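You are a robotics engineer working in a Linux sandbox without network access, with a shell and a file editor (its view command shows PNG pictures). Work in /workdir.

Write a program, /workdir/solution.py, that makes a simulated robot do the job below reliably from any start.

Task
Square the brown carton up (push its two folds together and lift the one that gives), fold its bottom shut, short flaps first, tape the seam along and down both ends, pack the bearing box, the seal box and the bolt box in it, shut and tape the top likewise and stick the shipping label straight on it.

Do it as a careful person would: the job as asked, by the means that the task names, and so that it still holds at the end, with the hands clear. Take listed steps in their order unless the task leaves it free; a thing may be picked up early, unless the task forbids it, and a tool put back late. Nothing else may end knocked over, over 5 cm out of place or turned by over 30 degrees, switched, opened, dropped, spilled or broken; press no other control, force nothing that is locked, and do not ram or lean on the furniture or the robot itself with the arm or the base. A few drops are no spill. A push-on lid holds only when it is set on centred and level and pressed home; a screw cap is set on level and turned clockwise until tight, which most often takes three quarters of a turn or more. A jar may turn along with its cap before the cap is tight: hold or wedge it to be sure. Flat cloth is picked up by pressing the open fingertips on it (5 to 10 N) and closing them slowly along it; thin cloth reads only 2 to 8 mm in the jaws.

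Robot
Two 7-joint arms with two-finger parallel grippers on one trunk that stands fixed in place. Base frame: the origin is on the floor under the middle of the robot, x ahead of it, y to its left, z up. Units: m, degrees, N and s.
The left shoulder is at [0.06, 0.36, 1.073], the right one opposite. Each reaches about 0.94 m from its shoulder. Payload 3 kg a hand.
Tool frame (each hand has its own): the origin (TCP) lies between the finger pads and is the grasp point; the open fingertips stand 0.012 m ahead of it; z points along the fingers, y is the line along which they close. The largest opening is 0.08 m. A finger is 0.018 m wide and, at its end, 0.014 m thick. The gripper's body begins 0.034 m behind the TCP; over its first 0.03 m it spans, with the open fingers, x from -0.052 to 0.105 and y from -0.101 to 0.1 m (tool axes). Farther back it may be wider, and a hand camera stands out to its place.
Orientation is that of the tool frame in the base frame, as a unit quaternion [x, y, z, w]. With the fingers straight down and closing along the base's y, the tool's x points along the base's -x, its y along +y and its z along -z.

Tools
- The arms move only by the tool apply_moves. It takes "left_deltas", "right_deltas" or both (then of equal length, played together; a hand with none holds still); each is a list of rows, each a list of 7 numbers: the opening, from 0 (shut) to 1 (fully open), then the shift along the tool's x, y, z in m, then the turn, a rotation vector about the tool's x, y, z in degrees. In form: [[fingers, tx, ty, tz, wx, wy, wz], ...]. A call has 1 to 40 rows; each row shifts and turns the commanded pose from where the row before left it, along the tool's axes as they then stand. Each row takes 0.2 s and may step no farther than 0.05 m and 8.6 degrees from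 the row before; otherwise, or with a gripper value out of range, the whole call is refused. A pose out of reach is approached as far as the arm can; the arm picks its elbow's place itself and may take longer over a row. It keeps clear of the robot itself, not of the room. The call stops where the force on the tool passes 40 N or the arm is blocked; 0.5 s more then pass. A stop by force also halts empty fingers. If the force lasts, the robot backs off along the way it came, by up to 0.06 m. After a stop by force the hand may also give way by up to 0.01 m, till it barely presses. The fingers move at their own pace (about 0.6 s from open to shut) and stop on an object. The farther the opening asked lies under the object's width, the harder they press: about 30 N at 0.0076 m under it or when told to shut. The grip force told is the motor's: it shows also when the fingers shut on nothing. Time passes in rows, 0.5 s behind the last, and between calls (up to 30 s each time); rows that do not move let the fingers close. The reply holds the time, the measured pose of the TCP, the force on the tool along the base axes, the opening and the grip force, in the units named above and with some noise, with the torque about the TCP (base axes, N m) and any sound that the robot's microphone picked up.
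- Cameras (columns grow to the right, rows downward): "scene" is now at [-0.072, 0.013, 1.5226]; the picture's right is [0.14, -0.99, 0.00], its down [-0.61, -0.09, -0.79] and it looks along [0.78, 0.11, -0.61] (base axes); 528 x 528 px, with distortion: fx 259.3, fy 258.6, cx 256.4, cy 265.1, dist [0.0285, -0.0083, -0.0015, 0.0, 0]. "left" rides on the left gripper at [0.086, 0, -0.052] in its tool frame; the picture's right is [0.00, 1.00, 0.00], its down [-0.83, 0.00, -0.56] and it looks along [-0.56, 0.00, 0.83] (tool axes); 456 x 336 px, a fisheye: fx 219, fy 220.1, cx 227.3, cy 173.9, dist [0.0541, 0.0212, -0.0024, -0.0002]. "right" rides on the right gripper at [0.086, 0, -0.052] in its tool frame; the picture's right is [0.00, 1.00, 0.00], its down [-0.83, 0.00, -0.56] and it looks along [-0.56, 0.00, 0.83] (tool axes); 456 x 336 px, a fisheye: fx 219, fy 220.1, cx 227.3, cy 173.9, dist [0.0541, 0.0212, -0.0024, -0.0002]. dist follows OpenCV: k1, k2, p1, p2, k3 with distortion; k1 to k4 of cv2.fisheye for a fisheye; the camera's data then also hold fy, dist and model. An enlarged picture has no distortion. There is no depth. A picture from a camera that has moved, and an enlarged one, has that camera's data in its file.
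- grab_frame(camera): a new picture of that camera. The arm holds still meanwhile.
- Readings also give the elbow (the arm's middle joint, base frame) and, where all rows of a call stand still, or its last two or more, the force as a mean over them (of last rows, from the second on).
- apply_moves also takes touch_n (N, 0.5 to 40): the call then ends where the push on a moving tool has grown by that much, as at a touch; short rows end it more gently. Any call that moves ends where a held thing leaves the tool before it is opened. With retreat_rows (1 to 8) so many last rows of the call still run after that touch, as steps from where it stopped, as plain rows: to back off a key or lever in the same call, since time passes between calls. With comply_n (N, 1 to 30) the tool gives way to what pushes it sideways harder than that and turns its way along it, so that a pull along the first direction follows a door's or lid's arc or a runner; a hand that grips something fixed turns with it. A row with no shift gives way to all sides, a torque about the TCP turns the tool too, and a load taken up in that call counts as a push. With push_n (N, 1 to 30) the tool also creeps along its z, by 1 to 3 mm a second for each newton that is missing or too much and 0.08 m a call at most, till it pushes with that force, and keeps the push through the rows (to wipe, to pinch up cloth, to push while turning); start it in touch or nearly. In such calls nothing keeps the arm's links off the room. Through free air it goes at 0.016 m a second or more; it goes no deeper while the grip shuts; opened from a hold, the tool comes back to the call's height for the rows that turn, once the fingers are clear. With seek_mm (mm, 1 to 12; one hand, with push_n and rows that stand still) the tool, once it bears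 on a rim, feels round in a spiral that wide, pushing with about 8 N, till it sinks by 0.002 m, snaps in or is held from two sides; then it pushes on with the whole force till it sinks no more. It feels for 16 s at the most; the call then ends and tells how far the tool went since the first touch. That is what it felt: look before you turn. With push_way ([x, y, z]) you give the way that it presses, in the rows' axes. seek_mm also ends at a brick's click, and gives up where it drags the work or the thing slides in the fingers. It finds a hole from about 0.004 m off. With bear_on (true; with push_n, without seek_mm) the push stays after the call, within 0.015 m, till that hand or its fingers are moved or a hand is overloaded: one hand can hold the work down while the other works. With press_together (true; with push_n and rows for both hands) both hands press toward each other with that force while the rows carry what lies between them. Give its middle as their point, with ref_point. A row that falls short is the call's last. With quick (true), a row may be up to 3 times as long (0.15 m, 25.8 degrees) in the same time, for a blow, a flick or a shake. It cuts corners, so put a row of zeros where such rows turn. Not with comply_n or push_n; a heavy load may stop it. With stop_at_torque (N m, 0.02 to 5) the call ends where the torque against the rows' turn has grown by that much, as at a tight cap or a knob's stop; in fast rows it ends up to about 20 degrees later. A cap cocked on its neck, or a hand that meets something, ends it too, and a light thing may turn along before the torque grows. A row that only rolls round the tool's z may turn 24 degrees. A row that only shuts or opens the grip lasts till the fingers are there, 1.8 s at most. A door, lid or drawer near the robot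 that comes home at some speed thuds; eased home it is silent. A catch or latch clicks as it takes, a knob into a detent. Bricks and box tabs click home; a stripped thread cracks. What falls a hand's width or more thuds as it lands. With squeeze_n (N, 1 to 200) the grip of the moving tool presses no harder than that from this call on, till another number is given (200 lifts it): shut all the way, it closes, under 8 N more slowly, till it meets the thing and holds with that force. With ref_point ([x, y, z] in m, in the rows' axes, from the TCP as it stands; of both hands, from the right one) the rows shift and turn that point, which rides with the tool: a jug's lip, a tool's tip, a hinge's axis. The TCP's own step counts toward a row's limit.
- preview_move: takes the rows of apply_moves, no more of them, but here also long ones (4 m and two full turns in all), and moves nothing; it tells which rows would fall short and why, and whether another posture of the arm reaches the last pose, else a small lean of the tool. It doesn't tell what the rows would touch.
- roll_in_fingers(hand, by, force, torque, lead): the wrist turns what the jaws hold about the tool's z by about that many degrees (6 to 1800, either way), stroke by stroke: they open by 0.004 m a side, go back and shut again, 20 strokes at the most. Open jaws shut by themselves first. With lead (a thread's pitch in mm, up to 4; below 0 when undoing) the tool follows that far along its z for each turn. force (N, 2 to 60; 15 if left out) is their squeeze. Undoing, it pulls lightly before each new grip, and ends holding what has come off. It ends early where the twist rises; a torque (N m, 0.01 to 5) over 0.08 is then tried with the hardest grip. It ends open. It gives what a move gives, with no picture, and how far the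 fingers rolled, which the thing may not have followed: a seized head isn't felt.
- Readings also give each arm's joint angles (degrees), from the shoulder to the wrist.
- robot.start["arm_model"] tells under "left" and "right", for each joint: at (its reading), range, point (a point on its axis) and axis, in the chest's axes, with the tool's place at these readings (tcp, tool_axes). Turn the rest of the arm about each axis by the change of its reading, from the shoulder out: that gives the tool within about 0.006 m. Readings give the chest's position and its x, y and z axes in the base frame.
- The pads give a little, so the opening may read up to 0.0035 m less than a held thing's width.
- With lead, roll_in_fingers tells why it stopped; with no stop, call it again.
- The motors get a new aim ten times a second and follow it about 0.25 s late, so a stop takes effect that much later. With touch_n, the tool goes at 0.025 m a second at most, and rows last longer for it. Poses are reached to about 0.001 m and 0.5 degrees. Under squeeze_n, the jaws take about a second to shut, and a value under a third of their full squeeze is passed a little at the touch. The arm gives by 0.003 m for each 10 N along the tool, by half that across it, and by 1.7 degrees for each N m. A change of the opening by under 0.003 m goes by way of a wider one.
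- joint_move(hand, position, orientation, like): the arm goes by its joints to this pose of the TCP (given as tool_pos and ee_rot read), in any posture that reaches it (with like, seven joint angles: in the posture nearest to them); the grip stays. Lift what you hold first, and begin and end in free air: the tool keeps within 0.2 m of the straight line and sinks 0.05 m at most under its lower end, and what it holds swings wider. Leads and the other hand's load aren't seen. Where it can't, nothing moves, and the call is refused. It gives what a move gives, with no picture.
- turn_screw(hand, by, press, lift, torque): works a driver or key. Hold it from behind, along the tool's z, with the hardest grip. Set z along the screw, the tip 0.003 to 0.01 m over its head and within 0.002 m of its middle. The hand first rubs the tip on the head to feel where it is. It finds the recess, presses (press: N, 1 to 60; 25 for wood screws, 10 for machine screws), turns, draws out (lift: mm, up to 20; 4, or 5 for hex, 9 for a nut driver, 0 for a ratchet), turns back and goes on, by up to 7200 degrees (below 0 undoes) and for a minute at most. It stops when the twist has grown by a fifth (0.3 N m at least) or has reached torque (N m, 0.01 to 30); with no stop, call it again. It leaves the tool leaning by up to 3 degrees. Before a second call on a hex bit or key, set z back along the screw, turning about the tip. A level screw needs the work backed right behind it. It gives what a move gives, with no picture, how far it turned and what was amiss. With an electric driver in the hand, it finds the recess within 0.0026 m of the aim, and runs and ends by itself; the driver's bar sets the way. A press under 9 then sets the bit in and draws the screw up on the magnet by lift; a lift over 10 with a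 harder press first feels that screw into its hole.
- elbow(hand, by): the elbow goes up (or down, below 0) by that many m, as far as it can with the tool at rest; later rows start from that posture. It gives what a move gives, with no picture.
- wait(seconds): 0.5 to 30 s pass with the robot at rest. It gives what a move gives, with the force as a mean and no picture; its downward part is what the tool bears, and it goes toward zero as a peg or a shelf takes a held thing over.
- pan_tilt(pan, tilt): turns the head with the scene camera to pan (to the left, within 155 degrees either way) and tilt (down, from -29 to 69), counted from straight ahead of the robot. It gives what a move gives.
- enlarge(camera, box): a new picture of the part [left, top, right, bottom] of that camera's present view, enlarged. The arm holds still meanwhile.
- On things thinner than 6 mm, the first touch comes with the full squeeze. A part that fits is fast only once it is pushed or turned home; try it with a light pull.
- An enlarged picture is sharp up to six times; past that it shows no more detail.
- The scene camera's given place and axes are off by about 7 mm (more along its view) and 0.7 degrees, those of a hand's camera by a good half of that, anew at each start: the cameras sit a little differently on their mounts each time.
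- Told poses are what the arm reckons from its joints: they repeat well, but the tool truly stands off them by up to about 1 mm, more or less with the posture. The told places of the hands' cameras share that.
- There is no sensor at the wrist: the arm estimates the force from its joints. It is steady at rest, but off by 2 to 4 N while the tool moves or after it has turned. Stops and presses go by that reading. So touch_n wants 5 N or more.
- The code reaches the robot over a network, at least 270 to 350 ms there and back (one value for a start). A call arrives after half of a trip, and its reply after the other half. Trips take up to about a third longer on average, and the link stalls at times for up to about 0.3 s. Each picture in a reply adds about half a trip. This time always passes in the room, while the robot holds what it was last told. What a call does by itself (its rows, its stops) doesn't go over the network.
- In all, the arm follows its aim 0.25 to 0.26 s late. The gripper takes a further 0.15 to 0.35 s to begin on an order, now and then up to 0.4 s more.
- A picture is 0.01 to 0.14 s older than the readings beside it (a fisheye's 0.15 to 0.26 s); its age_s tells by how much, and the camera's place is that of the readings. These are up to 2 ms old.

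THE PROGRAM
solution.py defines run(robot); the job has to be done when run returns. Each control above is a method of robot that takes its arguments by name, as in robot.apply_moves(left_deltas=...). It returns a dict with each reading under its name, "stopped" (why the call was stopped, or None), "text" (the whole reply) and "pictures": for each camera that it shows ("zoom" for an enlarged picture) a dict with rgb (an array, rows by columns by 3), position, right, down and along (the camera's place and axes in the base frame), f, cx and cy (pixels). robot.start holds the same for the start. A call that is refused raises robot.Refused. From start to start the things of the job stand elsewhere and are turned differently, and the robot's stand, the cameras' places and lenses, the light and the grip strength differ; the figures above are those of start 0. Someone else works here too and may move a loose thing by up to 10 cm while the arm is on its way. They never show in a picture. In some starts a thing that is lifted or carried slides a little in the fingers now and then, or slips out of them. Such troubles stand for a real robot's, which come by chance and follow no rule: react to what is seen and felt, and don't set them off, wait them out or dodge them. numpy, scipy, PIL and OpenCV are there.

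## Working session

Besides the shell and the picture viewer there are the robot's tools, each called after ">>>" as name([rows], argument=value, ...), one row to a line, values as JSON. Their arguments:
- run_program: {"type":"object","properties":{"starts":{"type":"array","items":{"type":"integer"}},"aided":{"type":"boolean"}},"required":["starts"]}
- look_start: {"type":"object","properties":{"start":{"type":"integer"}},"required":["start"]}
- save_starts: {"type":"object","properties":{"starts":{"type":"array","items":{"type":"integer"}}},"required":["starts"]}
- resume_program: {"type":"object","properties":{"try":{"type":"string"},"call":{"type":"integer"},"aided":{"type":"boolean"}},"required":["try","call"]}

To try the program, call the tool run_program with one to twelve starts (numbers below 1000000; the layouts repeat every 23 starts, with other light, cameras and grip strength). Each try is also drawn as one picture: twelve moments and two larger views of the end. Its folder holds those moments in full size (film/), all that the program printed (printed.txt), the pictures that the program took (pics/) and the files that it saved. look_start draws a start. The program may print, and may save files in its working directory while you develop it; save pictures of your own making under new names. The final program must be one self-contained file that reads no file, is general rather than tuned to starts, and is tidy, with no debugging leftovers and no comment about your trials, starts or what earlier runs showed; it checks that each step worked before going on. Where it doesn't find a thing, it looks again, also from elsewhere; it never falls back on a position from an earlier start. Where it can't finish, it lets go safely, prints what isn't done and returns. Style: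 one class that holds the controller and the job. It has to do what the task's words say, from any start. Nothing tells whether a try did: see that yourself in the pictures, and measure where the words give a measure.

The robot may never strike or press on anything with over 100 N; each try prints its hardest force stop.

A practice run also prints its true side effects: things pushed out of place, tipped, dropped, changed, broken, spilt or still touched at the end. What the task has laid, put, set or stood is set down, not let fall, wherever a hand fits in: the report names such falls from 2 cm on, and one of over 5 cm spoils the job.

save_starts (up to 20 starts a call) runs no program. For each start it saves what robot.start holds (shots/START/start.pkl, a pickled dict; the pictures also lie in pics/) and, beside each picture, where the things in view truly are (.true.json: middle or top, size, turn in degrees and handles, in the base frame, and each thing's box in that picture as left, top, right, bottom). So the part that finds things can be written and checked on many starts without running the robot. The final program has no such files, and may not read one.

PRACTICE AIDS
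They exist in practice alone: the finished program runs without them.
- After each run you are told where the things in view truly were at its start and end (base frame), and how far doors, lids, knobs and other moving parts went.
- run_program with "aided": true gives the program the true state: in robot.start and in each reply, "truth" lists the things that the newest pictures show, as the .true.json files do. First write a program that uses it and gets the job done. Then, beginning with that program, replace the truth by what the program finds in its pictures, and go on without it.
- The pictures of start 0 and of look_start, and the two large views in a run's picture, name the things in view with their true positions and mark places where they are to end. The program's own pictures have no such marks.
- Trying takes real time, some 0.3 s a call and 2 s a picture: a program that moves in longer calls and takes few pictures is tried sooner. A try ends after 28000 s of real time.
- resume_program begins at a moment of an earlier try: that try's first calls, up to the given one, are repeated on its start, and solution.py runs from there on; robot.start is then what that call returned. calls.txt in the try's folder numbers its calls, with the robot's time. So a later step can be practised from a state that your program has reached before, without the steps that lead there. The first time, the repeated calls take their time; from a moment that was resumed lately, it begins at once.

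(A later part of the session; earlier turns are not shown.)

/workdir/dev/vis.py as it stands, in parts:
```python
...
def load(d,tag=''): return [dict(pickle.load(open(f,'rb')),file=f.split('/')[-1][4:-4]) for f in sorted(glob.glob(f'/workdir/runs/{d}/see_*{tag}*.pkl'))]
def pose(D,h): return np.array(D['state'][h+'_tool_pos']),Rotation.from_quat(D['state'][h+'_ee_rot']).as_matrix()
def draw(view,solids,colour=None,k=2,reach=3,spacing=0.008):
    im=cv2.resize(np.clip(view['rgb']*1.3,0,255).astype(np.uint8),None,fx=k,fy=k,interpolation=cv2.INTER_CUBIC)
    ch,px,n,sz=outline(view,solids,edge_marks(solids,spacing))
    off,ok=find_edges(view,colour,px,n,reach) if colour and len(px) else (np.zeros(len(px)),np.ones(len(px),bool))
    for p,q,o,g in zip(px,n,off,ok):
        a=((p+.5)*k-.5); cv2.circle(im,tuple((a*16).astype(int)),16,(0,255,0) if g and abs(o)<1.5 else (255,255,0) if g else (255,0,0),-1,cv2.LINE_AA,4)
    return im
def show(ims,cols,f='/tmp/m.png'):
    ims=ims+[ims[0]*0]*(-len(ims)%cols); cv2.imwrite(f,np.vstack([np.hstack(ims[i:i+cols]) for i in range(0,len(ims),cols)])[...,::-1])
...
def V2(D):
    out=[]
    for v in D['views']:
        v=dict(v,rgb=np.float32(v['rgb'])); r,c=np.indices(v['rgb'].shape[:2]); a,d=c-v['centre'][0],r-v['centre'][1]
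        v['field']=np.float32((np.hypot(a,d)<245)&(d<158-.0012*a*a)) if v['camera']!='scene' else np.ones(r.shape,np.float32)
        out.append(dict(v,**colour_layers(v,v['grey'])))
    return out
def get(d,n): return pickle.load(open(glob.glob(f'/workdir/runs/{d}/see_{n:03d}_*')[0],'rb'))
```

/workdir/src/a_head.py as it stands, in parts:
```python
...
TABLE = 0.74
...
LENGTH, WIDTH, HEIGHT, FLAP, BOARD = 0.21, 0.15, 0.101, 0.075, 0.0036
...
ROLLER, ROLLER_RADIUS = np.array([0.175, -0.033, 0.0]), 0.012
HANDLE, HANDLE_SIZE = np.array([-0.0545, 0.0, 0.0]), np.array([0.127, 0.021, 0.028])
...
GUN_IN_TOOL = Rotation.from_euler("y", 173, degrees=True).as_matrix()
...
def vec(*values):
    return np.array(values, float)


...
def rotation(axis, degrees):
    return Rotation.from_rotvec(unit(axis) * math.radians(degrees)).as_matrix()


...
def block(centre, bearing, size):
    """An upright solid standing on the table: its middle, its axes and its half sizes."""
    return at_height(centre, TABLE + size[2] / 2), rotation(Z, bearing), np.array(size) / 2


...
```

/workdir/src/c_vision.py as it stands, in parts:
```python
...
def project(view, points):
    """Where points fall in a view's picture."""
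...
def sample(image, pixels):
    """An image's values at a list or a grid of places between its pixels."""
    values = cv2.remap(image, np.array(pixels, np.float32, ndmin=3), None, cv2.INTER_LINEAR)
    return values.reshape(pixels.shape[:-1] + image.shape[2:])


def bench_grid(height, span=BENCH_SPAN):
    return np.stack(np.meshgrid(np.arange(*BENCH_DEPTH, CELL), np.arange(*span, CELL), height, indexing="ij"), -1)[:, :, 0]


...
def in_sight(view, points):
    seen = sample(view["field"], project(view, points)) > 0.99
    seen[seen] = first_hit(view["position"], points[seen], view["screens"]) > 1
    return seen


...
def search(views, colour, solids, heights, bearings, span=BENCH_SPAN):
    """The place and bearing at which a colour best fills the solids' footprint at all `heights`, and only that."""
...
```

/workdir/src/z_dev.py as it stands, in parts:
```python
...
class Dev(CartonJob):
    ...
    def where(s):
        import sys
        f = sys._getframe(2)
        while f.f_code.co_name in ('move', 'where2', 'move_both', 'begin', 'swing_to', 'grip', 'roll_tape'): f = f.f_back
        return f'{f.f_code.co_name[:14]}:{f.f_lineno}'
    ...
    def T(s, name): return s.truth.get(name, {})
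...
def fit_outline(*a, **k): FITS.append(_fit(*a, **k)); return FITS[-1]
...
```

```bash
cd /workdir && cat src/z_dev.py; ls runs/063_start7 | head -60 | tr '\n' ' '
```

```text
# ============================================================================ development only
import pickle, base64, time, os, sys
np.set_printoptions(precision=4, suppress=True, linewidth=170)
_LOG = []
def log(*a):
    _LOG.append(' '.join(str(x) for x in a))
    with open('log.txt', 'a') as f: f.write(_LOG[-1] + '\n')
SKIP = ('robot', 'state', 'models', 'dry', 'before', 'truth', 'fresh', 'views', 'last', 'carried', 'nset')
class Dev(CartonJob):
    def __init__(s, robot):
        super().__init__(robot); s.dry = hasattr(type(robot), 'report'); s.truth = {}; s.fresh = {}; s.npic = 0; s.take(robot.start)
    def take(s, r):
        tr = r.get('truth')
        if tr:
            for t in (tr['things'] if isinstance(tr, dict) else tr): s.truth[t['name']] = t; s.fresh[t['name']] = t
    def call(s, control, **kw):
        r = super().call(control, **kw); s.take(r)
        extra = [l for l in r['text'].split('\n') if l and not l.startswith(('t:', 'left_', 'right_', 'chest', 'head ', 'stops so far', 'left joints', 'right joints'))]
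        if control in ('apply_moves', 'joint_move', 'elbow') and extra: log('      TEXT', extra)
        return r
    def where(s):
        import sys
        f = sys._getframe(2)
        while f.f_code.co_name in ('move', 'where2', 'move_both', 'begin', 'swing_to', 'grip', 'roll_tape'): f = f.f_back
        return f'{f.f_code.co_name[:14]}:{f.f_lineno}'
    def where2(s): return s.where()
    def line(s, hands):
        tag = s.where()
        if s.dry:
            t = s.robot.st; hh = clearance(*[hand_blocks(s.aim[h], s.jaws[h] * SPAN) for h in HANDS]); bad = min(t['lm'], t['rm']) < 20 or t['gap'] < .015 or min(t['lq4'], t['rq4']) < 48 or t['err'] > .001 or t['ely'] > .45
            o = s.robot.report(f'{tag:20s}'); return log(o, f'hh {hh*1000:.0f}') if bad or os.environ.get("ALL") else None
        L = s.state
        log(f'  {tag:20s} t{L["t"]:.0f}', *[f"| {h[0]} {np.round(np.array(L[h+'_tool_pos'])*1000).astype(int)} e{np.round(s.give(h)*1000,1)} F{np.round(L[h+'_force']).astype(int)} o{L[h+'_opening']*1000:.0f}" for h in hands], s.flaps() if VERBOSE else '')
    def flaps(s):
        g = lambda n: s.truth.get('brown carton ' + n, {}).get('now')
        k = 'bottom' if s.rim > 0.9 else 'top'
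        return f"w{g('left wall')} {[g(f'{w} {k} flap') for w in ('front', 'back', 'left', 'right')]}".replace(' ', '')
    def move(s, left=None, right=None, **kw):
        s.before = dict(s.aim)
        if left and right or (left or right) and not s.parked:
            ways = {h: [s.aim[h]] + (w if isinstance(w, list) else [w]) if w else None for h, w in zip(HANDS, (left, right))}
            n = max(len(w) for w in ways.values() if w); ways = {h: w or [s.aim[h]] * n for h, w in ways.items()}
            hh = min(clearance(hand_blocks(a, s.jaws['left'] * SPAN), hand_blocks(b, s.jaws['right'] * SPAN)) for i in range(n - 1) for a, b in zip(*[interpolate(ways[h][i], ways[h][i + 1], 4) for h in HANDS])) if s.dry else 1
            if hh < 0.025: log(f'      HANDS {s.where2()} {hh*1000:.0f}')
        try: super().move(left, right, **kw)
        finally: s.line([h for h, w in zip(HANDS, (left, right)) if w])
    def grip(s, hand, jaws, **kw):
        o = super().grip(hand, jaws, **kw); s.line([hand]); return o
    def swing_to(s, hand, pose, posture):
        super().swing_to(hand, pose, posture)
        if s.dry: s.robot.reset()
        elif s.where()[:4] != 'park': log(f'  {s.where():20s} jm {hand}', np.round(s.state[hand + '_joint angles']).astype(int))
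    def plan(s, hand, way, *a):
        t = time.time(); q, m = super().plan(hand, way, *a); len(way) > 1 and log('    plan', hand, None if q is None else np.round(q).astype(int), f'margin {m:.0f} cpu {time.time()-t:.1f}'); return q, m
    def T(s, name): return s.truth.get(name, {})
    def view(s, camera):
        v = super().view(camera); s.last = getattr(s, 'last', [])[-7:] + [dict({k: v[k] for k in ('position', 'axes', 'focal', 'centre', 'dist', 'screens')}, rgb=v['rgb'].astype(np.uint8), camera=camera, grey=s.greys[camera])]; return v
    def keep(s, tag, n, **more):
        if SAVE: pickle.dump(dict(views=s.last[-n:], truth=dict(s.truth), state={k: v for k, v in s.state.items() if k not in ('pictures', 'truth')}, job={k: getattr(s, k) for k in ('centre', 'bearing', 'rim', 'shear', 'folds', 'jaws', 'lying', 'label_hold', 'gun_hold')}, **more), open(f'see_{s.npic:03d}_{tag.replace(" ", "")}.pkl', 'wb'))
        s.npic += 1; return s.npic - 1
    def true_values(s, name):
        T = s.truth; yaw = lambda a: math.degrees(math.atan2(a[1], a[0]))
        if not T or name == 'held label': return None
        if name == 'carton':
            H = [(w, e, vec(*t['pivot']), vec(*t['axis'])) for w in ('front', 'back') for e in ('top', 'bottom') for t in [s.fresh.get(f'brown carton {w} {e} flap')] if t]
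            if not H: return None
            sh = s.T('brown carton left wall').get('now', np.nan)
            if s.lying:
                b = np.mean([wrap(yaw(a) - 90, 180) for *_, a in H]); c = np.mean([p + heading(b) * (.0505 if e == 'bottom' else -.0505) + heading(b + 90) * WIDTH * cos(sh) * (.5 if w == 'back' else -.5) for w, e, p, a in H], 0); return vec(c[0], c[1], b, sh)
            b = np.mean([wrap(yaw(a) - 135, 180) + 45 for *_, a in H]); d = heading(b) * (WIDTH + BOARD) / 2; out = []
            for w, e, p, a in H: g = np.sign(d @ (s.seen - p)); out.append(p + d * g); flip = (g > 0) != (w == 'front')
            c = np.mean(out, 0); f = [s.T(f'brown carton {w} {"bottom" if s.rim > .9 else "top"} flap').get('now', np.nan) for w in ('front', 'back', 'left', 'right')]
            if flip: f[:2] = f[1], f[0]
            return vec(c[0], c[1], b, 90, *f)
        t = s.T({'tape gun': 'blue tape gun', 'label': 'shipping label'}.get(name, name))
        if not t: return None
        if name == 'tape gun': return vec(*(vec(*t['handles'][0]) + heading(t['yaw']) * .06)[:2], t['yaw'])
        return vec(*t['centre'][:2], t['yaw'] + 90 * (name == 'label'))
    def find(s, name, hands, make_out):
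        def spy(views):
            t0 = time.process_time(); v, a = make_out(views); s.seen = vec(v[0], v[1], 0); t = s.true_values(name); k = vec(1e3, 1e3, *[1] * (len(v) - 2)); e = None
            if t is not None:
                e = (v - t) * k
                if name in BOXES: e[2] = wrap(e[2], 90)
            bad = a < .72 or e is not None and (np.abs(e[:3]).max() > 4.5 or len(e) > 4 and np.nanmax(np.abs(e[4:]) * (np.abs(t[4:]) < 50)) > 8)
            log(f'    SEE{"!" if bad else ""} {s.keep(name, len(views), values=v)} {name} {np.round(v * k).astype(int)} a{a:.2f} err', None if e is None else np.round(e), f'cpu {time.process_time() - t0:.1f}'); s.fresh = {}
            return v, a
        s.fresh = {}; return super().find(name, hands, spy)
    def confirm(s, name, camera, solids):
        n = len(FITS)
        try: super().confirm(name, camera, solids)
        finally:
            if len(FITS) > n: v, a = FITS[-1]; log(f'    CONF{"!" if a < .6 or np.linalg.norm(v) > .005 else ""} {s.keep("conf" + name, 1, solids=solids)} {name} {np.round(v * 1e3)} a{a:.2f}')
    def calibrate(s):
        try: super().calibrate()
        finally: log(f'    CAL a{FITS[-1][1]:.2f}', *[np.round(m * vec(1e3, 1e3, 1e3, 57.3, 57.3, 57.3), 1) for m in s.mounts.values()])
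    def gun_in_hand(s):
        try: return super().gun_in_hand()
        finally:
            v, a = FITS[-1]; g = s.T('blue tape gun'); p, R = s.measured('right')
            log(f'    HANDLE {s.keep("held", 1, values=v)}', np.round(v * vec(1e3, 1e3, 1, 1), 1), f'a{a:.2f}', *([np.round(R.T @ (q - p) * 1e3, 1) for q in (g['handles'][0], g['centre'])] if g else []))
    def gun_true(s):
        g = s.T('blue tape gun'); p, R = s.measured('right'); return [np.round(R.T @ (q - p) * 1e3).astype(int) for q in (g['handles'][0], g['centre'])] if g else []
    def coverage(s, colour, points):
        c = super().coverage(colour, points); log(f'    COVER {colour} {c:.3f}'); return c
    def is_labelled(s):
        r = super().is_labelled(); L = s.T('shipping label'); log('    LABEL', r, FITS[-1], L.get('centre'), L.get('yaw'), L.get('tilt'), s.label_spot()); return r
    def roll_tape(s, *st):
        h = super().roll_tape(*st); h and log('    HEARD', len(h), set(h), *s.gun_true()); return h
    def withdraw(s, hands):
        log('SETBACK', repr(sys.exc_info()[1]), {h: np.round(s.state[h + '_joint angles']).astype(int).tolist() for h in HANDS}); s.nset += 1
        if s.nset > MAXSET or s.dry: raise KeyboardInterrupt
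        super().withdraw(hands)
FITS = []; _fit = fit_outline
def fit_outline(*a, **k): FITS.append(_fit(*a, **k)); return FITS[-1]
def run(robot):
    job = Dev(robot); job.nset = 0
    if STATE: job.__dict__.update({k: v for k, v in pickle.loads(base64.b64decode(STATE)).items() if k not in SKIP})
    job.sighted = False; save = lambda i: pickle.dump({k: v for k, v in job.__dict__.items() if k not in SKIP}, open(f'state_{i}_{job.state["t"]}.pkl', 'wb'))
    for i, step in enumerate(job.steps()):
        if i < FIRST or i > LAST: continue
        log(f'== {i} {step[0]} t={job.state["t"]}'); save(i)
        try: EXPERIMENT[i](job) if i in EXPERIMENT else job.persist(*step)
        except (RuntimeError, KeyboardInterrupt) as e: log('FAILED', repr(e)); return
    log(f'== {min(i, LAST) + 1} end t={job.state["t"]}'); save(min(i, LAST) + 1)
EXPERIMENT = {}; MAXSET = 6
calls.txt film film.png log.txt pics printed.txt see_000_carton.pkl see_001_confcarton.pkl see_002_carton.pkl see_003_confcarton.pkl see_004_carton.pkl see_005_confcarton.pkl see_006_carton.pkl see_007_confcarton.pkl see_008_carton.pkl see_009_carton.pkl see_010_carton.pkl see_011_carton.pkl see_012_carton.pkl see_013_carton.pkl see_014_confcarton.pkl see_015_carton.pkl see_016_confcarton.pkl see_017_carton.pkl see_018_confcarton.pkl see_019_carton.pkl see_020_tapegun.pkl see_021_conftapegun.pkl see_022_held.pkl see_023_carton.pkl see_024_carton.pkl see_025_carton.pkl see_026_carton.pkl see_027_carton.pkl see_028_carton.pkl solution.py state_0_0.0.pkl state_1_21.0.pkl state_2_166.2.pkl state_3_231.1.pkl 
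```

```bash
cd /workdir && grep -H HANDLE runs/06[2-3]*/log.txt | cut -c1-150; cat > /tmp/h.py <<'E'
exec(open('/workdir/dev/vis.py').read())
ims=[]
for f in sorted(glob.glob('/workdir/runs/06[2-3]*/see_*held.pkl')):
    D=pickle.load(open(f,'rb')); v=V2(D)[0]; point,axes=pose(D,'right'); v['screens']=[(point,axes,vec(.026,.05,.012))]
    y,z,pitch,yaw=D['values']; g,s=vec(0,y,z),rotation(Y,pitch)@rotation(Z,yaw)@GUN_IN_TOOL
    im=draw(v,[(point+axes@(g+s@HANDLE),axes@s,HANDLE_SIZE*(.8,.5,.36))],'tape gun',k=1,spacing=.002)
    cv2.putText(im,f.split('/')[-2][:11]+f.split('/')[-1][3:8],(5,20),0,.6,(255,255,0),2); ims.append(im)
print(len(ims)); show(ims[-9:],3)
E
python3 /tmp/h.py
```

```text
runs/062_start0/log.txt:    HANDLE 18 [-9.  -1.5  4.4  0.8  0.3] a0.98 [57.  -0.6  6.9] [-35.7  17.1  -4.5]
runs/062_start0/log.txt:    HANDLE 19 [-11.8  -1.6   5.1   2.2   1.1] a0.99 [57.6  0.7  7.1] [-34.8  17.5  -4.7]
runs/062_start3/log.txt:    HANDLE 20 [-5.9  0.3  4.8  0.   0.5] a0.97 [60.7  0.5  7.7] [-33.   17.4  -3.4]
runs/062_start3/log.txt:    HANDLE 23 [-5.4  0.3  4.7 -0.1  0.1] a0.97 [60.7  0.2  7.7] [-31.7  17.9  -3.7]
runs/062_start3/log.txt:    HANDLE 24 [-7.6  2.   6.   1.6  0.4] a0.97 [59.9 -0.4  7.2] [-32.6  17.   -3.4]
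runs/062_start3/log.txt:    HANDLE 69 [-5.6  0.4  4.7  0.1  0.2] a0.97 [60.5  0.5  7.3] [-31.6  17.6  -3.8]
runs/062_start3/log.txt:    HANDLE 70 [-7.7  2.4  5.5  1.6  0.6] a0.98 [60.4  0.   6.6] [-32.   16.5  -4.3]
runs/062_start4/log.txt:    HANDLE 19 [-0.4  2.3  5.6 -0.5  0.2] a0.95 [59.2  1.1  7.8] [-33.3  18.7  -3.4]
runs/062_start4/log.txt:    HANDLE 20 [-9.5  1.5  8.3  1.6  0.3] a0.98 [58.4 -1.   8.7] [-33.9  15.8  -3.4]
runs/062_start4/log.txt:    HANDLE 26 [ 1.2  2.4  5.3 -0.6 -0. ] a0.97 [58.9  1.2  7.3] [-33.8  17.7  -3.7]
runs/062_start4/log.txt:    HANDLE 27 [-10.3   1.2   8.5   1.6   0.5] a0.99 [58.2 -1.5  7.8] [-34.2  16.3  -3.2]
runs/062_start4/log.txt:    HANDLE 33 [-1.8  2.3  4.7 -0.8  0.1] a0.93 [59.9  1.2  7.4] [-33.5  18.1  -3.8]
runs/062_start4/log.txt:    HANDLE 34 [-9.6  1.6  8.1  1.3  0.4] a0.99 [58.5 -0.8  7.8] [-33.9  16.3  -3.6]
runs/062_start4/log.txt:    HANDLE 79 [-2.2  2.   4.2 -0.9 -0. ] a0.95 [59.6  0.6  7. ] [-33.3  18.1  -4.2]
runs/062_start4/log.txt:    HANDLE 80 [-8.4  1.5  7.9  1.5  0.6] a0.99 [59.  -0.2  7.7] [-33.3  15.9  -4.4]
runs/063_start23/log.txt:    HANDLE 17 [-0.7 -0.1 -0.4  0.1] a0.82 [58.   0.9  7.5] [-35.3  18.1  -3.9]
runs/063_start23/log.txt:    HANDLE 68 [-1.6  0.3 -0.6  0.1] a0.85 [58.8 -0.1  8. ] [-33.6  17.   -3.6]
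runs/063_start6/log.txt:    HANDLE 17 [ 0.3  1.  -0.3  0.3] a0.83 [58.8  0.4  8.5] [-33.5  16.9  -3.1]
runs/063_start6/log.txt:    HANDLE 86 [0.  0.9 0.4 0.3] a0.84 [58.  -0.2  7.9] [-34.4  17.   -3.6]
runs/063_start7/log.txt:    HANDLE 22 [-3.1  2.6  4.   0.6] a0.82 [60.5 -0.2  6.6] [-32.9  17.8  -4.7]Traceback (most recent call last):
  File "/tmp/h.py", line 5, in <module>
    y,z,pitch,yaw=D['values']; g,s=vec(0,y,z),rotation(Y,pitch)@rotation(Z,yaw)@GUN_IN_TOOL
    ^^^^^^^^^^^^^
ValueError: too many values to unpack (expected 4)
```

View /tmp/m.png

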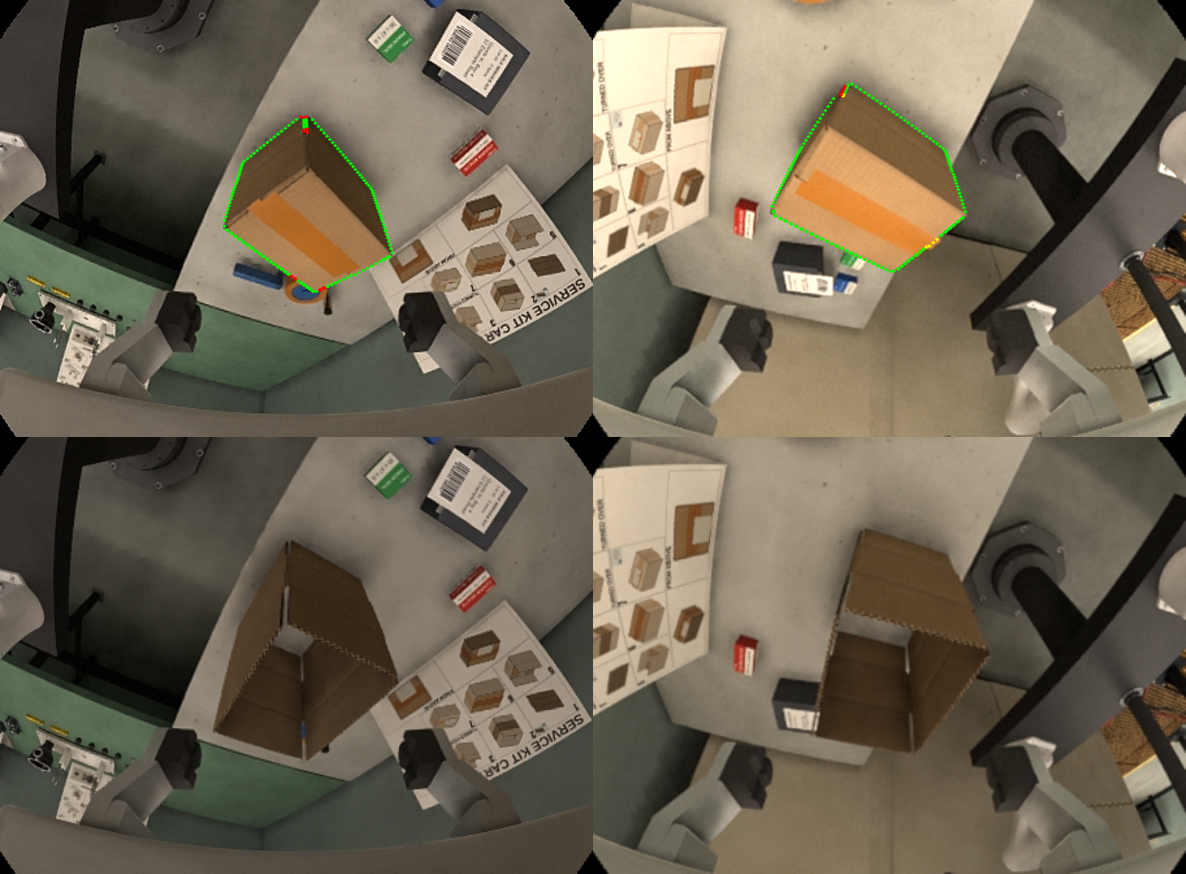

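```bash
cd /workdir && sed -i "s/y,z,pitch,yaw=D\['values'\];/y,z,pitch,yaw=D['values'] if len(D['values'])==4 else (0,0,0,0);/; s/k=1,spacing/k=2,spacing/; s/show(ims\[-9:\],3)/show([i[:520,150:760] for i in ims[-6:]],3)/; s/(5,20),0/(160,20),0/" /tmp/h.py && python3 /tmp/h.py
```

```text
20
```

View /tmp/m.png

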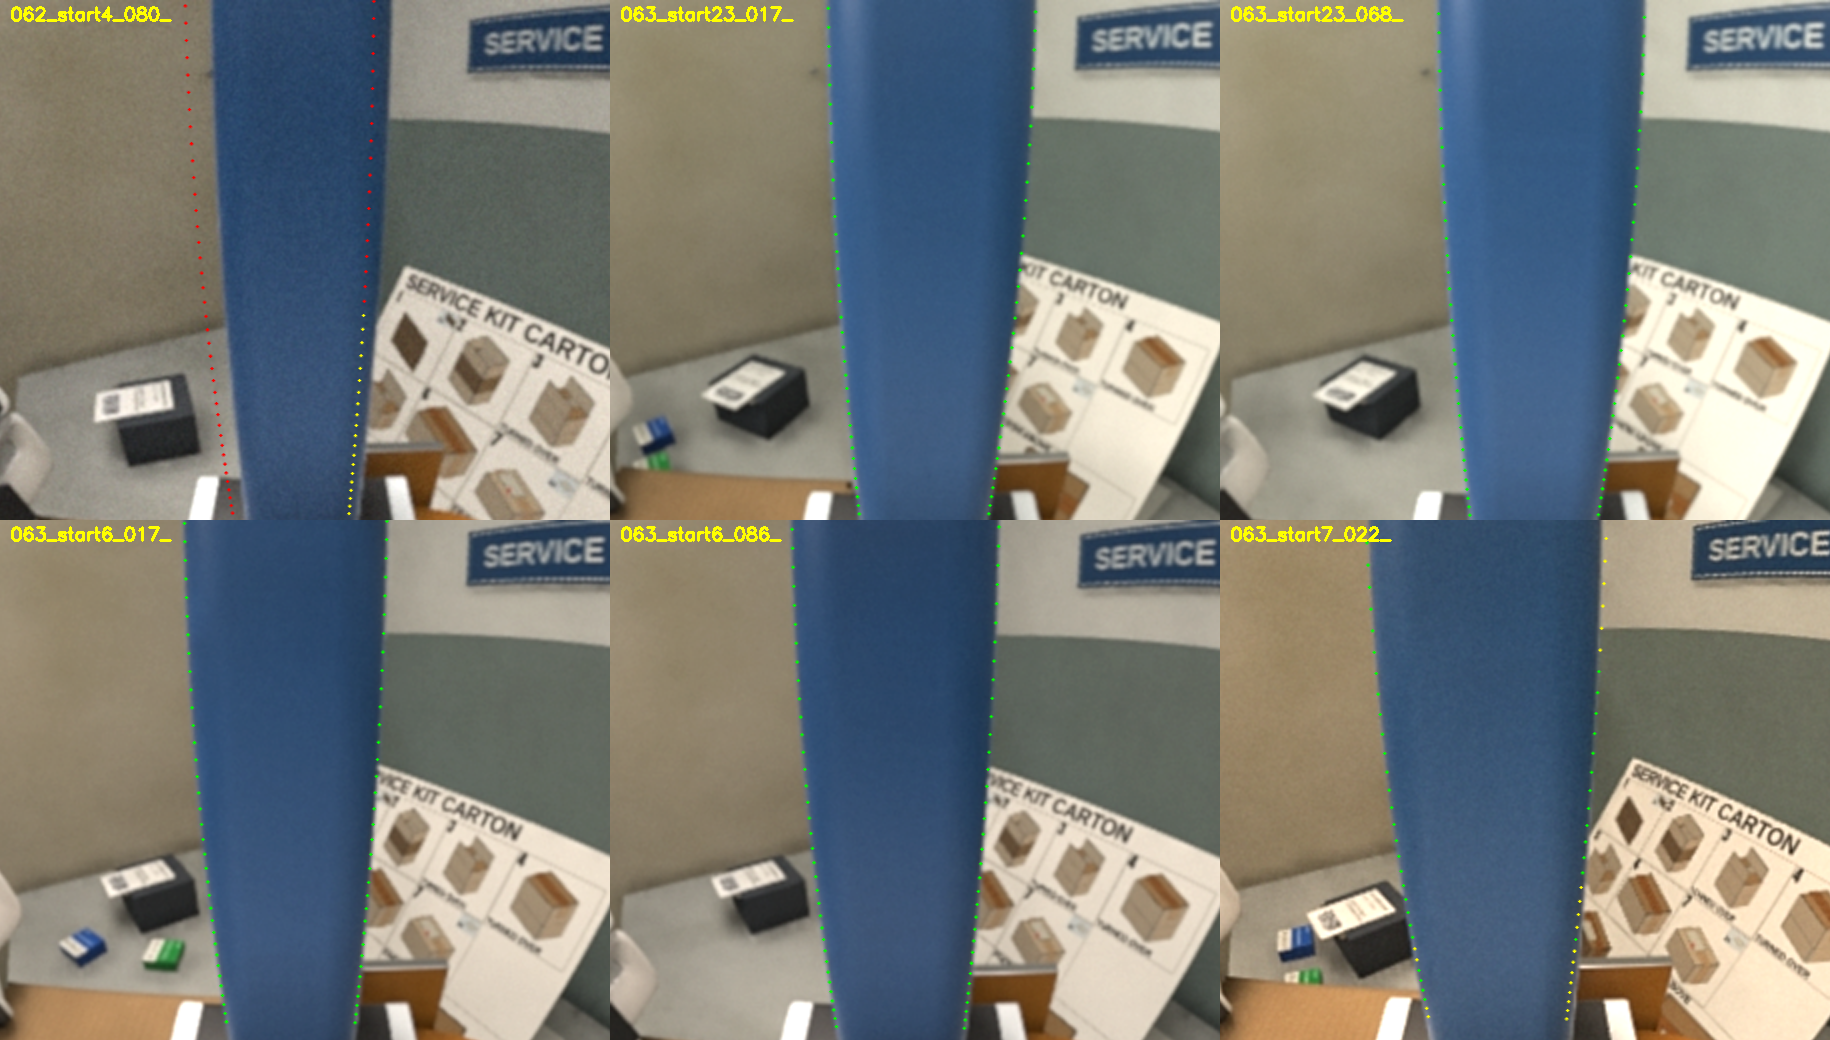

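```bash
cd /workdir && cat > /tmp/h2.py <<'E'
exec(open('/workdir/dev/vis.py').read())
for f in sorted(glob.glob('/workdir/runs/06[2-3]*/see_*held.pkl')):
    D=pickle.load(open(f,'rb')); v=V2(D)[0]; point,axes=pose(D,'right'); v['screens']=[(point,axes,vec(.026,.05,.012))]
    def scene(y,z,pitch,yaw):
        g,s=vec(0,y,z),rotation(Y,pitch)@rotation(Z,yaw)@GUN_IN_TOOL
        return [v],[(point+axes@(g+s@HANDLE),axes@s,HANDLE_SIZE*(.8,.5,.36))]
    r,a=fit_outline(scene,'tape gun',np.zeros(4),(.003,.005,8,2),(.012,.008,.005,.003,.002,.002),.002)
    g=D['truth']['blue tape gun']; h,c=[axes.T@(np.array(q)-point)*1e3 for q in (g['handles'][0],g['centre'])]
    off=r[1]+(rotation(Y,r[2])@GUN_IN_TOOL@ROLLER-GUN_IN_TOOL@ROLLER)[2]
    tz=c[2]+(c[2]-h[2])/(c[0]-h[0])*(-174-c[0])
    print(f.split('/')[-2][4:11],f.split('/')[-1][4:7],'z%.2f'%point[2],np.round(r*vec(1e3,1e3,1,1),1),'a%.2f'%a,'roller dz %.1f'%(off*1e3),'true %.1f'%(tz+21))
E
python3 /tmp/h2.py
```

```text
start0 018 z0.77 [-1.2 -0.1 -0.6  0.1] a0.74 roller dz -1.9 true -0.5
start0 019 z1.08 [-0.8  0.7  0.9  0.7] a0.73 roller dz 3.4 true -1.4
start3 020 z0.77 [ 0.5  0.5 -1.   0.5] a0.76 roller dz -2.6 true 0.8
start3 023 z0.77 [ 0.5  0.  -1.4  0. ] a0.74 roller dz -4.2 true -0.3
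start3 024 z1.08 [ 2.3  0.5 -0.5  0.3] a0.77 roller dz -1.0 true 1.4
start3 069 z0.77 [ 0.5 -0.  -1.2  0.2] a0.72 roller dz -3.7 true -0.1
start3 070 z1.08 [ 2.7 -0.2 -0.5  0.5] a0.74 roller dz -1.8 true -0.1
start4 019 z0.77 [ 2.4  0.4 -1.5  0.1] a0.76 roller dz -4.2 true 0.6
start4 020 z1.08 [ 1.7  2.4 -0.8  0.2] a0.83 roller dz 0.0 true -1.0
start4 026 z0.77 [ 2.5  0.4 -1.3 -0.1] a0.76 roller dz -3.6 true 0.7
start4 027 z1.08 [ 1.5  2.9 -0.4  0.3] a0.83 roller dz 1.6 true 1.1
start4 033 z0.77 [ 2.3  0.1 -1.5  0.1] a0.75 roller dz -4.5 true 0.2
start4 034 z1.08 [ 1.7  2.7 -0.6  0.4] a0.82 roller dz 0.9 true 0.2
start4 079 z0.77 [ 2.1 -0.3 -1.6 -0.1] a0.72 roller dz -5.0 true -0.3
start4 080 z1.08 [ 1.7  2.5 -0.3  0.4] a0.83 roller dz 1.7 true -1.9
start23 017 z1.08 [-0.7 -0.1 -0.4  0.1] a0.82 roller dz -1.4 true 0.1
start23 068 z1.08 [-1.6  0.3 -0.6  0.1] a0.85 roller dz -1.5 true -0.3
start6 017 z1.08 [ 0.3  1.  -0.3  0.3] a0.83 roller dz 0.2 true 0.2
start6 086 z1.08 [0.  0.9 0.4 0.3] a0.84 roller dz 2.2 true -0.0
start7 022 z1.08 [-3.1  2.6  4.   0.6] a0.82 roller dz 14.7 true -0.6
```

```bash
cd /workdir && cat tp.sh; for r in 063_start6 063_start7 063_start23; do echo $r; grep -E "HEARD|press_tape_on|tape_seam" runs/$r/log.txt | awk '/HEARD/{printf "[%s%s] ", $2, ($0~/snap/?"S":""); next} {if($1!=p) printf "%s ", substr($1,index($1,":")+1); p=$1} END{print ""}'; done; grep -n "def tape_seam" runs/063_start7/solution.py
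```

```text
#!/bin/bash
# tp.sh run from to : tape presses in short
awk "/^== $2 /{f=1} /^== $3 /{f=0} f" runs/$1/log.txt | python3 -c "
import sys,re
for l in sys.stdin:
    if 'TEXT' in l: print('rip'*0, 'R%d'%l.count('rip'), 'SNAP'*('snap' in l), end=' ')
    elif 'press_tape' in l: m=re.search(r'e\[(.*?)\]',l); print('%.1f'%sum(float(x)**2 for x in m[1].split())**.5,end=' ')
    elif 'tape_seam' in l: print('|'+l.split()[0][-2:],end=' ')
    elif 'SETBACK' in l or 'COVER' in l: print(l.strip()[:40])
print()"
063_start6
1319 1323 1304 [1] 1325 [2] 1326 1304 [1] 1329 [4] 1331 1333 1334 [6] 1336 1304 [1] 1339 [2] 1341 [1] [1S] 1343 1344 1319 1323 1304 [1] 1325 [2] 1326 1304 [1] 1329 [4] 1331 1333 1334 [5] 1336 1304 [1] 1339 [1] 1341 [2] [1S] 1343 1344 
063_start7
1319 1323 1304 1325 1326 1304 1329 [3] 1331 1333 1334 [6] 1336 1304 1339 1341 
063_start23
1319 1323 1304 [1] 1325 [2] 1326 1304 [1] 1329 [4] 1331 1333 1334 [6] 1336 1304 [1] 1339 [2] 1341 [1S] 1343 1344 1319 1323 1304 [1] 1325 [2] 1326 1304 [1] 1329 [4] 1331 1333 1334 [5] 1336 1304 [1] 1339 [2] 1341 [1S] 1343 1344 
1310:    def tape_seam(self):
```

```bash
cd /workdir && awk '/== 3/,/SETBACK/' runs/063_start7/log.txt | grep -A200 HANDLE | cut -c1-100 | head -64; cat start0/pics/000_scene.json | tr -d ' \n' | cut -c1-400; ls runs/063_start7/pics | head -8; cat runs/063_start7/pics/*zoom.json | tr -d ' \n' | cut -c1-420
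```

```text
    HANDLE 22 [-3.1  2.6  4.   0.6] a0.82 [60.5 -0.2  6.6] [-32.9  17.8  -4.7]
  tape_seam:1319       t331 | l [597 -24 933] e[ 0.2 -0.5  4.7] F[-1  4 10] o36 
  tape_seam:1323       t333 | r [ 922 -220  939] e[-0.  -0.2 -0.4] F[-5  3 -3] o22 
  press_tape_on:1304   t335 | r [ 915 -216  939] e[-0.3  0.2 -0.5] F[-4  4 -4] o22 
  press_tape_on:1304   t336 | r [ 914 -215  940] e[0.1 0.5 0. ] F[-4  4 -4] o22 
  press_tape_on:1304   t337 | r [ 913 -215  939] e[ 0.4 -0.4 -0.7] F[-4  4 -5] o22 
  press_tape_on:1304   t338 | r [ 912 -214  939] e[ 0.5 -0.3 -0.2] F[-4  5 -5] o22 
  press_tape_on:1304   t339 | r [ 910 -214  939] e[-0.3 -0.7 -0.2] F[-3  5 -4] o22 
  press_tape_on:1304   t340 | r [ 909 -212  940] e[ 0.3 -0.1  0.3] F[-3  5 -4] o22 
  press_tape_on:1304   t341 | r [ 908 -212  940] e[ 0.  -0.5  0.1] F[-3  5 -3] o22 
  press_tape_on:1304   t342 | r [ 906 -210  939] e[-0.   0.1 -0.1] F[-3  4 -4] o22 
  press_tape_on:1304   t343 | r [ 906 -211  940] e[ 0.6 -1.2  0.1] F[-2  3 -3] o22 
  press_tape_on:1304   t344 | r [ 905 -212  939] e[ 1.2 -2.5 -0.1] F[ 0  3 -3] o22 
  press_tape_on:1304   t346 | r [ 905 -211  940] e[ 2.2 -3.   0.1] F[ 0  2 -3] o22 
  tape_seam:1325       t350 | r [ 903 -211  977] e[ 1.  -2.7 -0.8] F[ 0  0 -4] o22 
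  tape_seam:1326       t364 | r [ 749 -118 1121] e[ 0.1 -0.7 -0.5] F[-7  4 -2] o22 
  press_tape_on:1304   t365 | r [ 749 -118 1120] e[-0.3 -0.7 -0.4] F[-6  3 -2] o22 
  press_tape_on:1304   t366 | r [ 749 -118 1119] e[-0.  -0.3  0.5] F[-6  4 -3] o22 
  press_tape_on:1304   t367 | r [ 748 -118 1117] e[-0.6 -0.2  0.1] F[-7  4 -2] o22 
  press_tape_on:1304   t368 | r [ 750 -118 1116] e[ 0.5 -0.2  0. ] F[-5  4 -2] o22 
  press_tape_on:1304   t369 | r [ 749 -118 1114] e[ 0.3 -0.4 -0.1] F[-5  4 -3] o22 
  press_tape_on:1304   t370 | r [ 749 -118 1112] e[ 0.3 -0.4 -0.1] F[-5  3 -2] o22 
  press_tape_on:1304   t371 | r [ 749 -118 1111] e[-0.  -0.5 -0.2] F[-5  3 -2] o22 
  press_tape_on:1304   t372 | r [ 749 -118 1109] e[-0.  -0.4 -0.2] F[-5  3 -2] o22 
  press_tape_on:1304   t373 | r [ 749 -118 1109] e[-0.3 -0.6  0.5] F[-5  3  0] o22 
  press_tape_on:1304   t374 | r [ 749 -118 1108] e[-0.2  0.1  1.6] F[-6  2  5] o22 
  press_tape_on:1304   t376 | r [ 749 -118 1108] e[-0.2  0.1  3. ] F[-6  1  8] o22 
      TEXT ['heard: rip, rip, rip']
  tape_seam:1329       t383 | r [ 692  -83 1105] e[0.8 0.3 4.9] F[-4  3 10] o22 
    HEARD 3 {'rip'} [60  0  7] [-33  17  -4]
  tape_seam:1331       t388 | l [703   8 956] e[0.5 0.8 0.1] F[-4  3  4] o36 
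  tape_seam:1333       t390 | l [694  -8 934] e[1.3 1.8 7.4] F[-5  8 19] o80 
      TEXT ['heard: rip, rip']
      TEXT ['heard: rip, rip']
      TEXT ['heard: rip, rip']
  tape_seam:1334       t412 | r [ 527   14 1096] e[0.  0.5 1.4] F[-5  4  2] o22 
    HEARD 6 {'rip'} [60  0  7] [-33  18  -4]
  tape_seam:1336       t423 | r [404  86 980] e[-0.1  0.2  0.3] F[-4  3 -2] o22 
  press_tape_on:1304   t424 | r [405  85 980] e[-0.6 -0.4  0.1] F[-4  4 -3] o22 
  press_tape_on:1304   t425 | r [406  85 979] e[-0.2  0.1 -0.5] F[-6  3 -3] o22 
  press_tape_on:1304   t426 | r [408  84 980] e[-0.1 -0.3  0.1] F[-4  3 -2] o22 
  press_tape_on:1304   t427 | r [409  83 979] e[ 0.2  0.2 -0.7] F[-4  2 -2] o22 
  press_tape_on:1304   t428 | r [411  82 980] e[ 0.3 -0.3  0.2] F[-4  2 -4] o22 
  press_tape_on:1304   t429 | r [411  82 979] e[-0.7  0.5 -0.2] F[-5  2 -2] o22 
  press_tape_on:1304   t430 | r [413  81 980] e[-0.3 -0.2  0.3] F[-6  3 -1] o22 
  press_tape_on:1304   t431 | r [414  80 979] e[ 0.1 -0.4 -0.2] F[-5  4 -2] o22 
  press_tape_on:1304   t432 | r [415  80 980] e[-0.7  0.4  0.3] F[-5  4 -2] o22 
  press_tape_on:1304   t434 | r [416  79 980] e[-1.   0.9  0.9] F[-7  5 -1] o22 
  press_tape_on:1304   t435 | r [417  79 981] e[-1.3  1.2  1.3] F[-8  5  0] o22 
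  press_tape_on:1304   t436 | r [418  78 981] e[-1.5  1.4  1.2] F[-9  6  2] o22 
  press_tape_on:1304   t437 | r [418  78 981] e[-2.7  2.   1.3] F[-10   6   2] o22 
  tape_seam:1339       t442 | r [415  80 948] e[-5.9  4.1  3.8] F[-18   8  10] o25 
  tape_seam:1341       t453 | r [ 458   55 1027] e[-6.2  4.6  6. ] F[-23   9  19] o26 
  tape_seam:1341       t454 | r [ 464   51 1033] e[-6.4  4.6  6.1] F[-24   8  21] o26 
      TEXT ['stopped in row 5 (right hand): the force on the tool passed its limit at 40 N (the read
  tape_seam:1341       t456 | r [ 470   48 1036] e[0. 0. 0.] F[-6  4 -4] o23 
SETBACK RuntimeError('stopped in row 5 (right hand): the force on the tool passed its limit at 40 N 
{"position":[-0.072,0.013,1.5226],"right":[0.1398,-0.9902,0.0],"down":[-0.6066,-0.0856,-0.7904],"along":[0.7826,0.1105,-0.6126],"f":259.3,"cx":256.4,"cy":265.1,"fy":258.6,"dist":[0.0285,-0.0083,-0.0015,0.0,0],"model":"radial","age_s":0.03}
000_left.json
000_left.png
000_right.json
000_right.png
000_scene.json
000_scene.png
006_left.json
006_left.png
{"position":[-0.0763,-0.0077,1.5129],"right":[-0.087,-0.9962,0.0],"down":[-0.6913,0.0604,-0.72],"along":[0.7173,-0.0627,-0.694],"f":793.5,"cx":241.8,"cy":266.8,"age_s":0.024}{"position":[-0.0763,-0.0076,1.5129],"right":[-0.087,-0.9962,0.0],"down":[-0.6913,0.0604,-0.72],"along":[0.7173,-0.0627,-0.694],"f":793.5,"cx":241.8,"cy":266.8,"age_s":0.034}{"position":[-0.0763,-0.0077,1.5129],"right":[-0.0871,-0.9962,0.0],"down
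```

```bash
cd /workdir && grep SEE runs/063_start7/log.txt | sed -n 5,12p | cut -c1-110; cat > /tmp/s.py <<'E'
exec(open('/workdir/dev/vis.py').read())
D=get('063_start7',8); vs=V2(D); rim=D['job']['rim']; print(D['job']['centre'],D['job']['bearing'],D['job']['folds'])
layers=[]
for view in vs:
    L=[]
    for h in np.linspace(TABLE,rim,4):
        p=bench_grid(h); L.append(np.where(in_sight(view,p),sample(view["carton's bulk"],project(view,p)),np.nan))
    layers.append(np.nan_to_num(np.fmin.reduce(L),nan=.25))
ims=[np.dstack([l*255]*3).astype(np.uint8)[::-1,::-1] for l in layers]
ims+=[cv2.resize(np.dstack([v["carton's bulk"]*255]*3).astype(np.uint8),ims[0].shape[1::-1]) for v in vs]
show(ims,2)
body = block(0 * X, 0, (WIDTH + BOARD, LENGTH + BOARD, 0))
print(search(vs, "carton's bulk", [body], np.linspace(TABLE, rim, 4), range(-44, 136, 4)))
E
python3 /tmp/s.py
```

```text
    SEE! 8 carton [644 -95  56  82  16  -6  -2   4] a0.15 err [-16. -35.  56.  -8.  16.  -6.  -2.   4.] cpu 3.
    SEE 9 carton [659 -60   0  91   3   0   0   0] a0.97 err [-1. -0.  0.  1.  3. -0.  0.  0.] cpu 1.3
    SEE! 10 carton [628 -99  47  78   5  -3 -44   3] a0.19 err [-32. -39.  47. -12.   5.  -3. -44.   3.] cpu 2
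    SEE 11 carton [659 -60   0  91   3  -1   0   0] a0.96 err [-1. -0.  0.  1.  3. -1. -0.  0.] cpu 1.1
    SEE! 12 carton [643 -95  55  84  -1  -3  -5   1] a0.12 err [-18. -35.  55.  -6.  -1.  -3.  -5.   1.] cpu 2
    SEE 13 carton [660 -60   0  91   3  -1   0   0] a0.96 err [-1. -0.  0.  1.  3. -1. -0.  0.] cpu 1.2
    SEE 15 carton [662 -61   0  91   1   0  65  63] a0.83 err [ 0. -0. -0.  1.  1.  0.  1. -3.] cpu 0.9
    SEE 17 carton [662 -62  59  92   1  -1  65  65] a0.79 err [ 1. -1. -1.  2.  0. -1.  0. -1.] cpu 1.1
[ 0.6631 -0.0499  0.    ] -1.5376222939599362 [0. 0. 0. 0.]
(np.float64(0.641), np.float64(-0.10499999999999998), 56)
```

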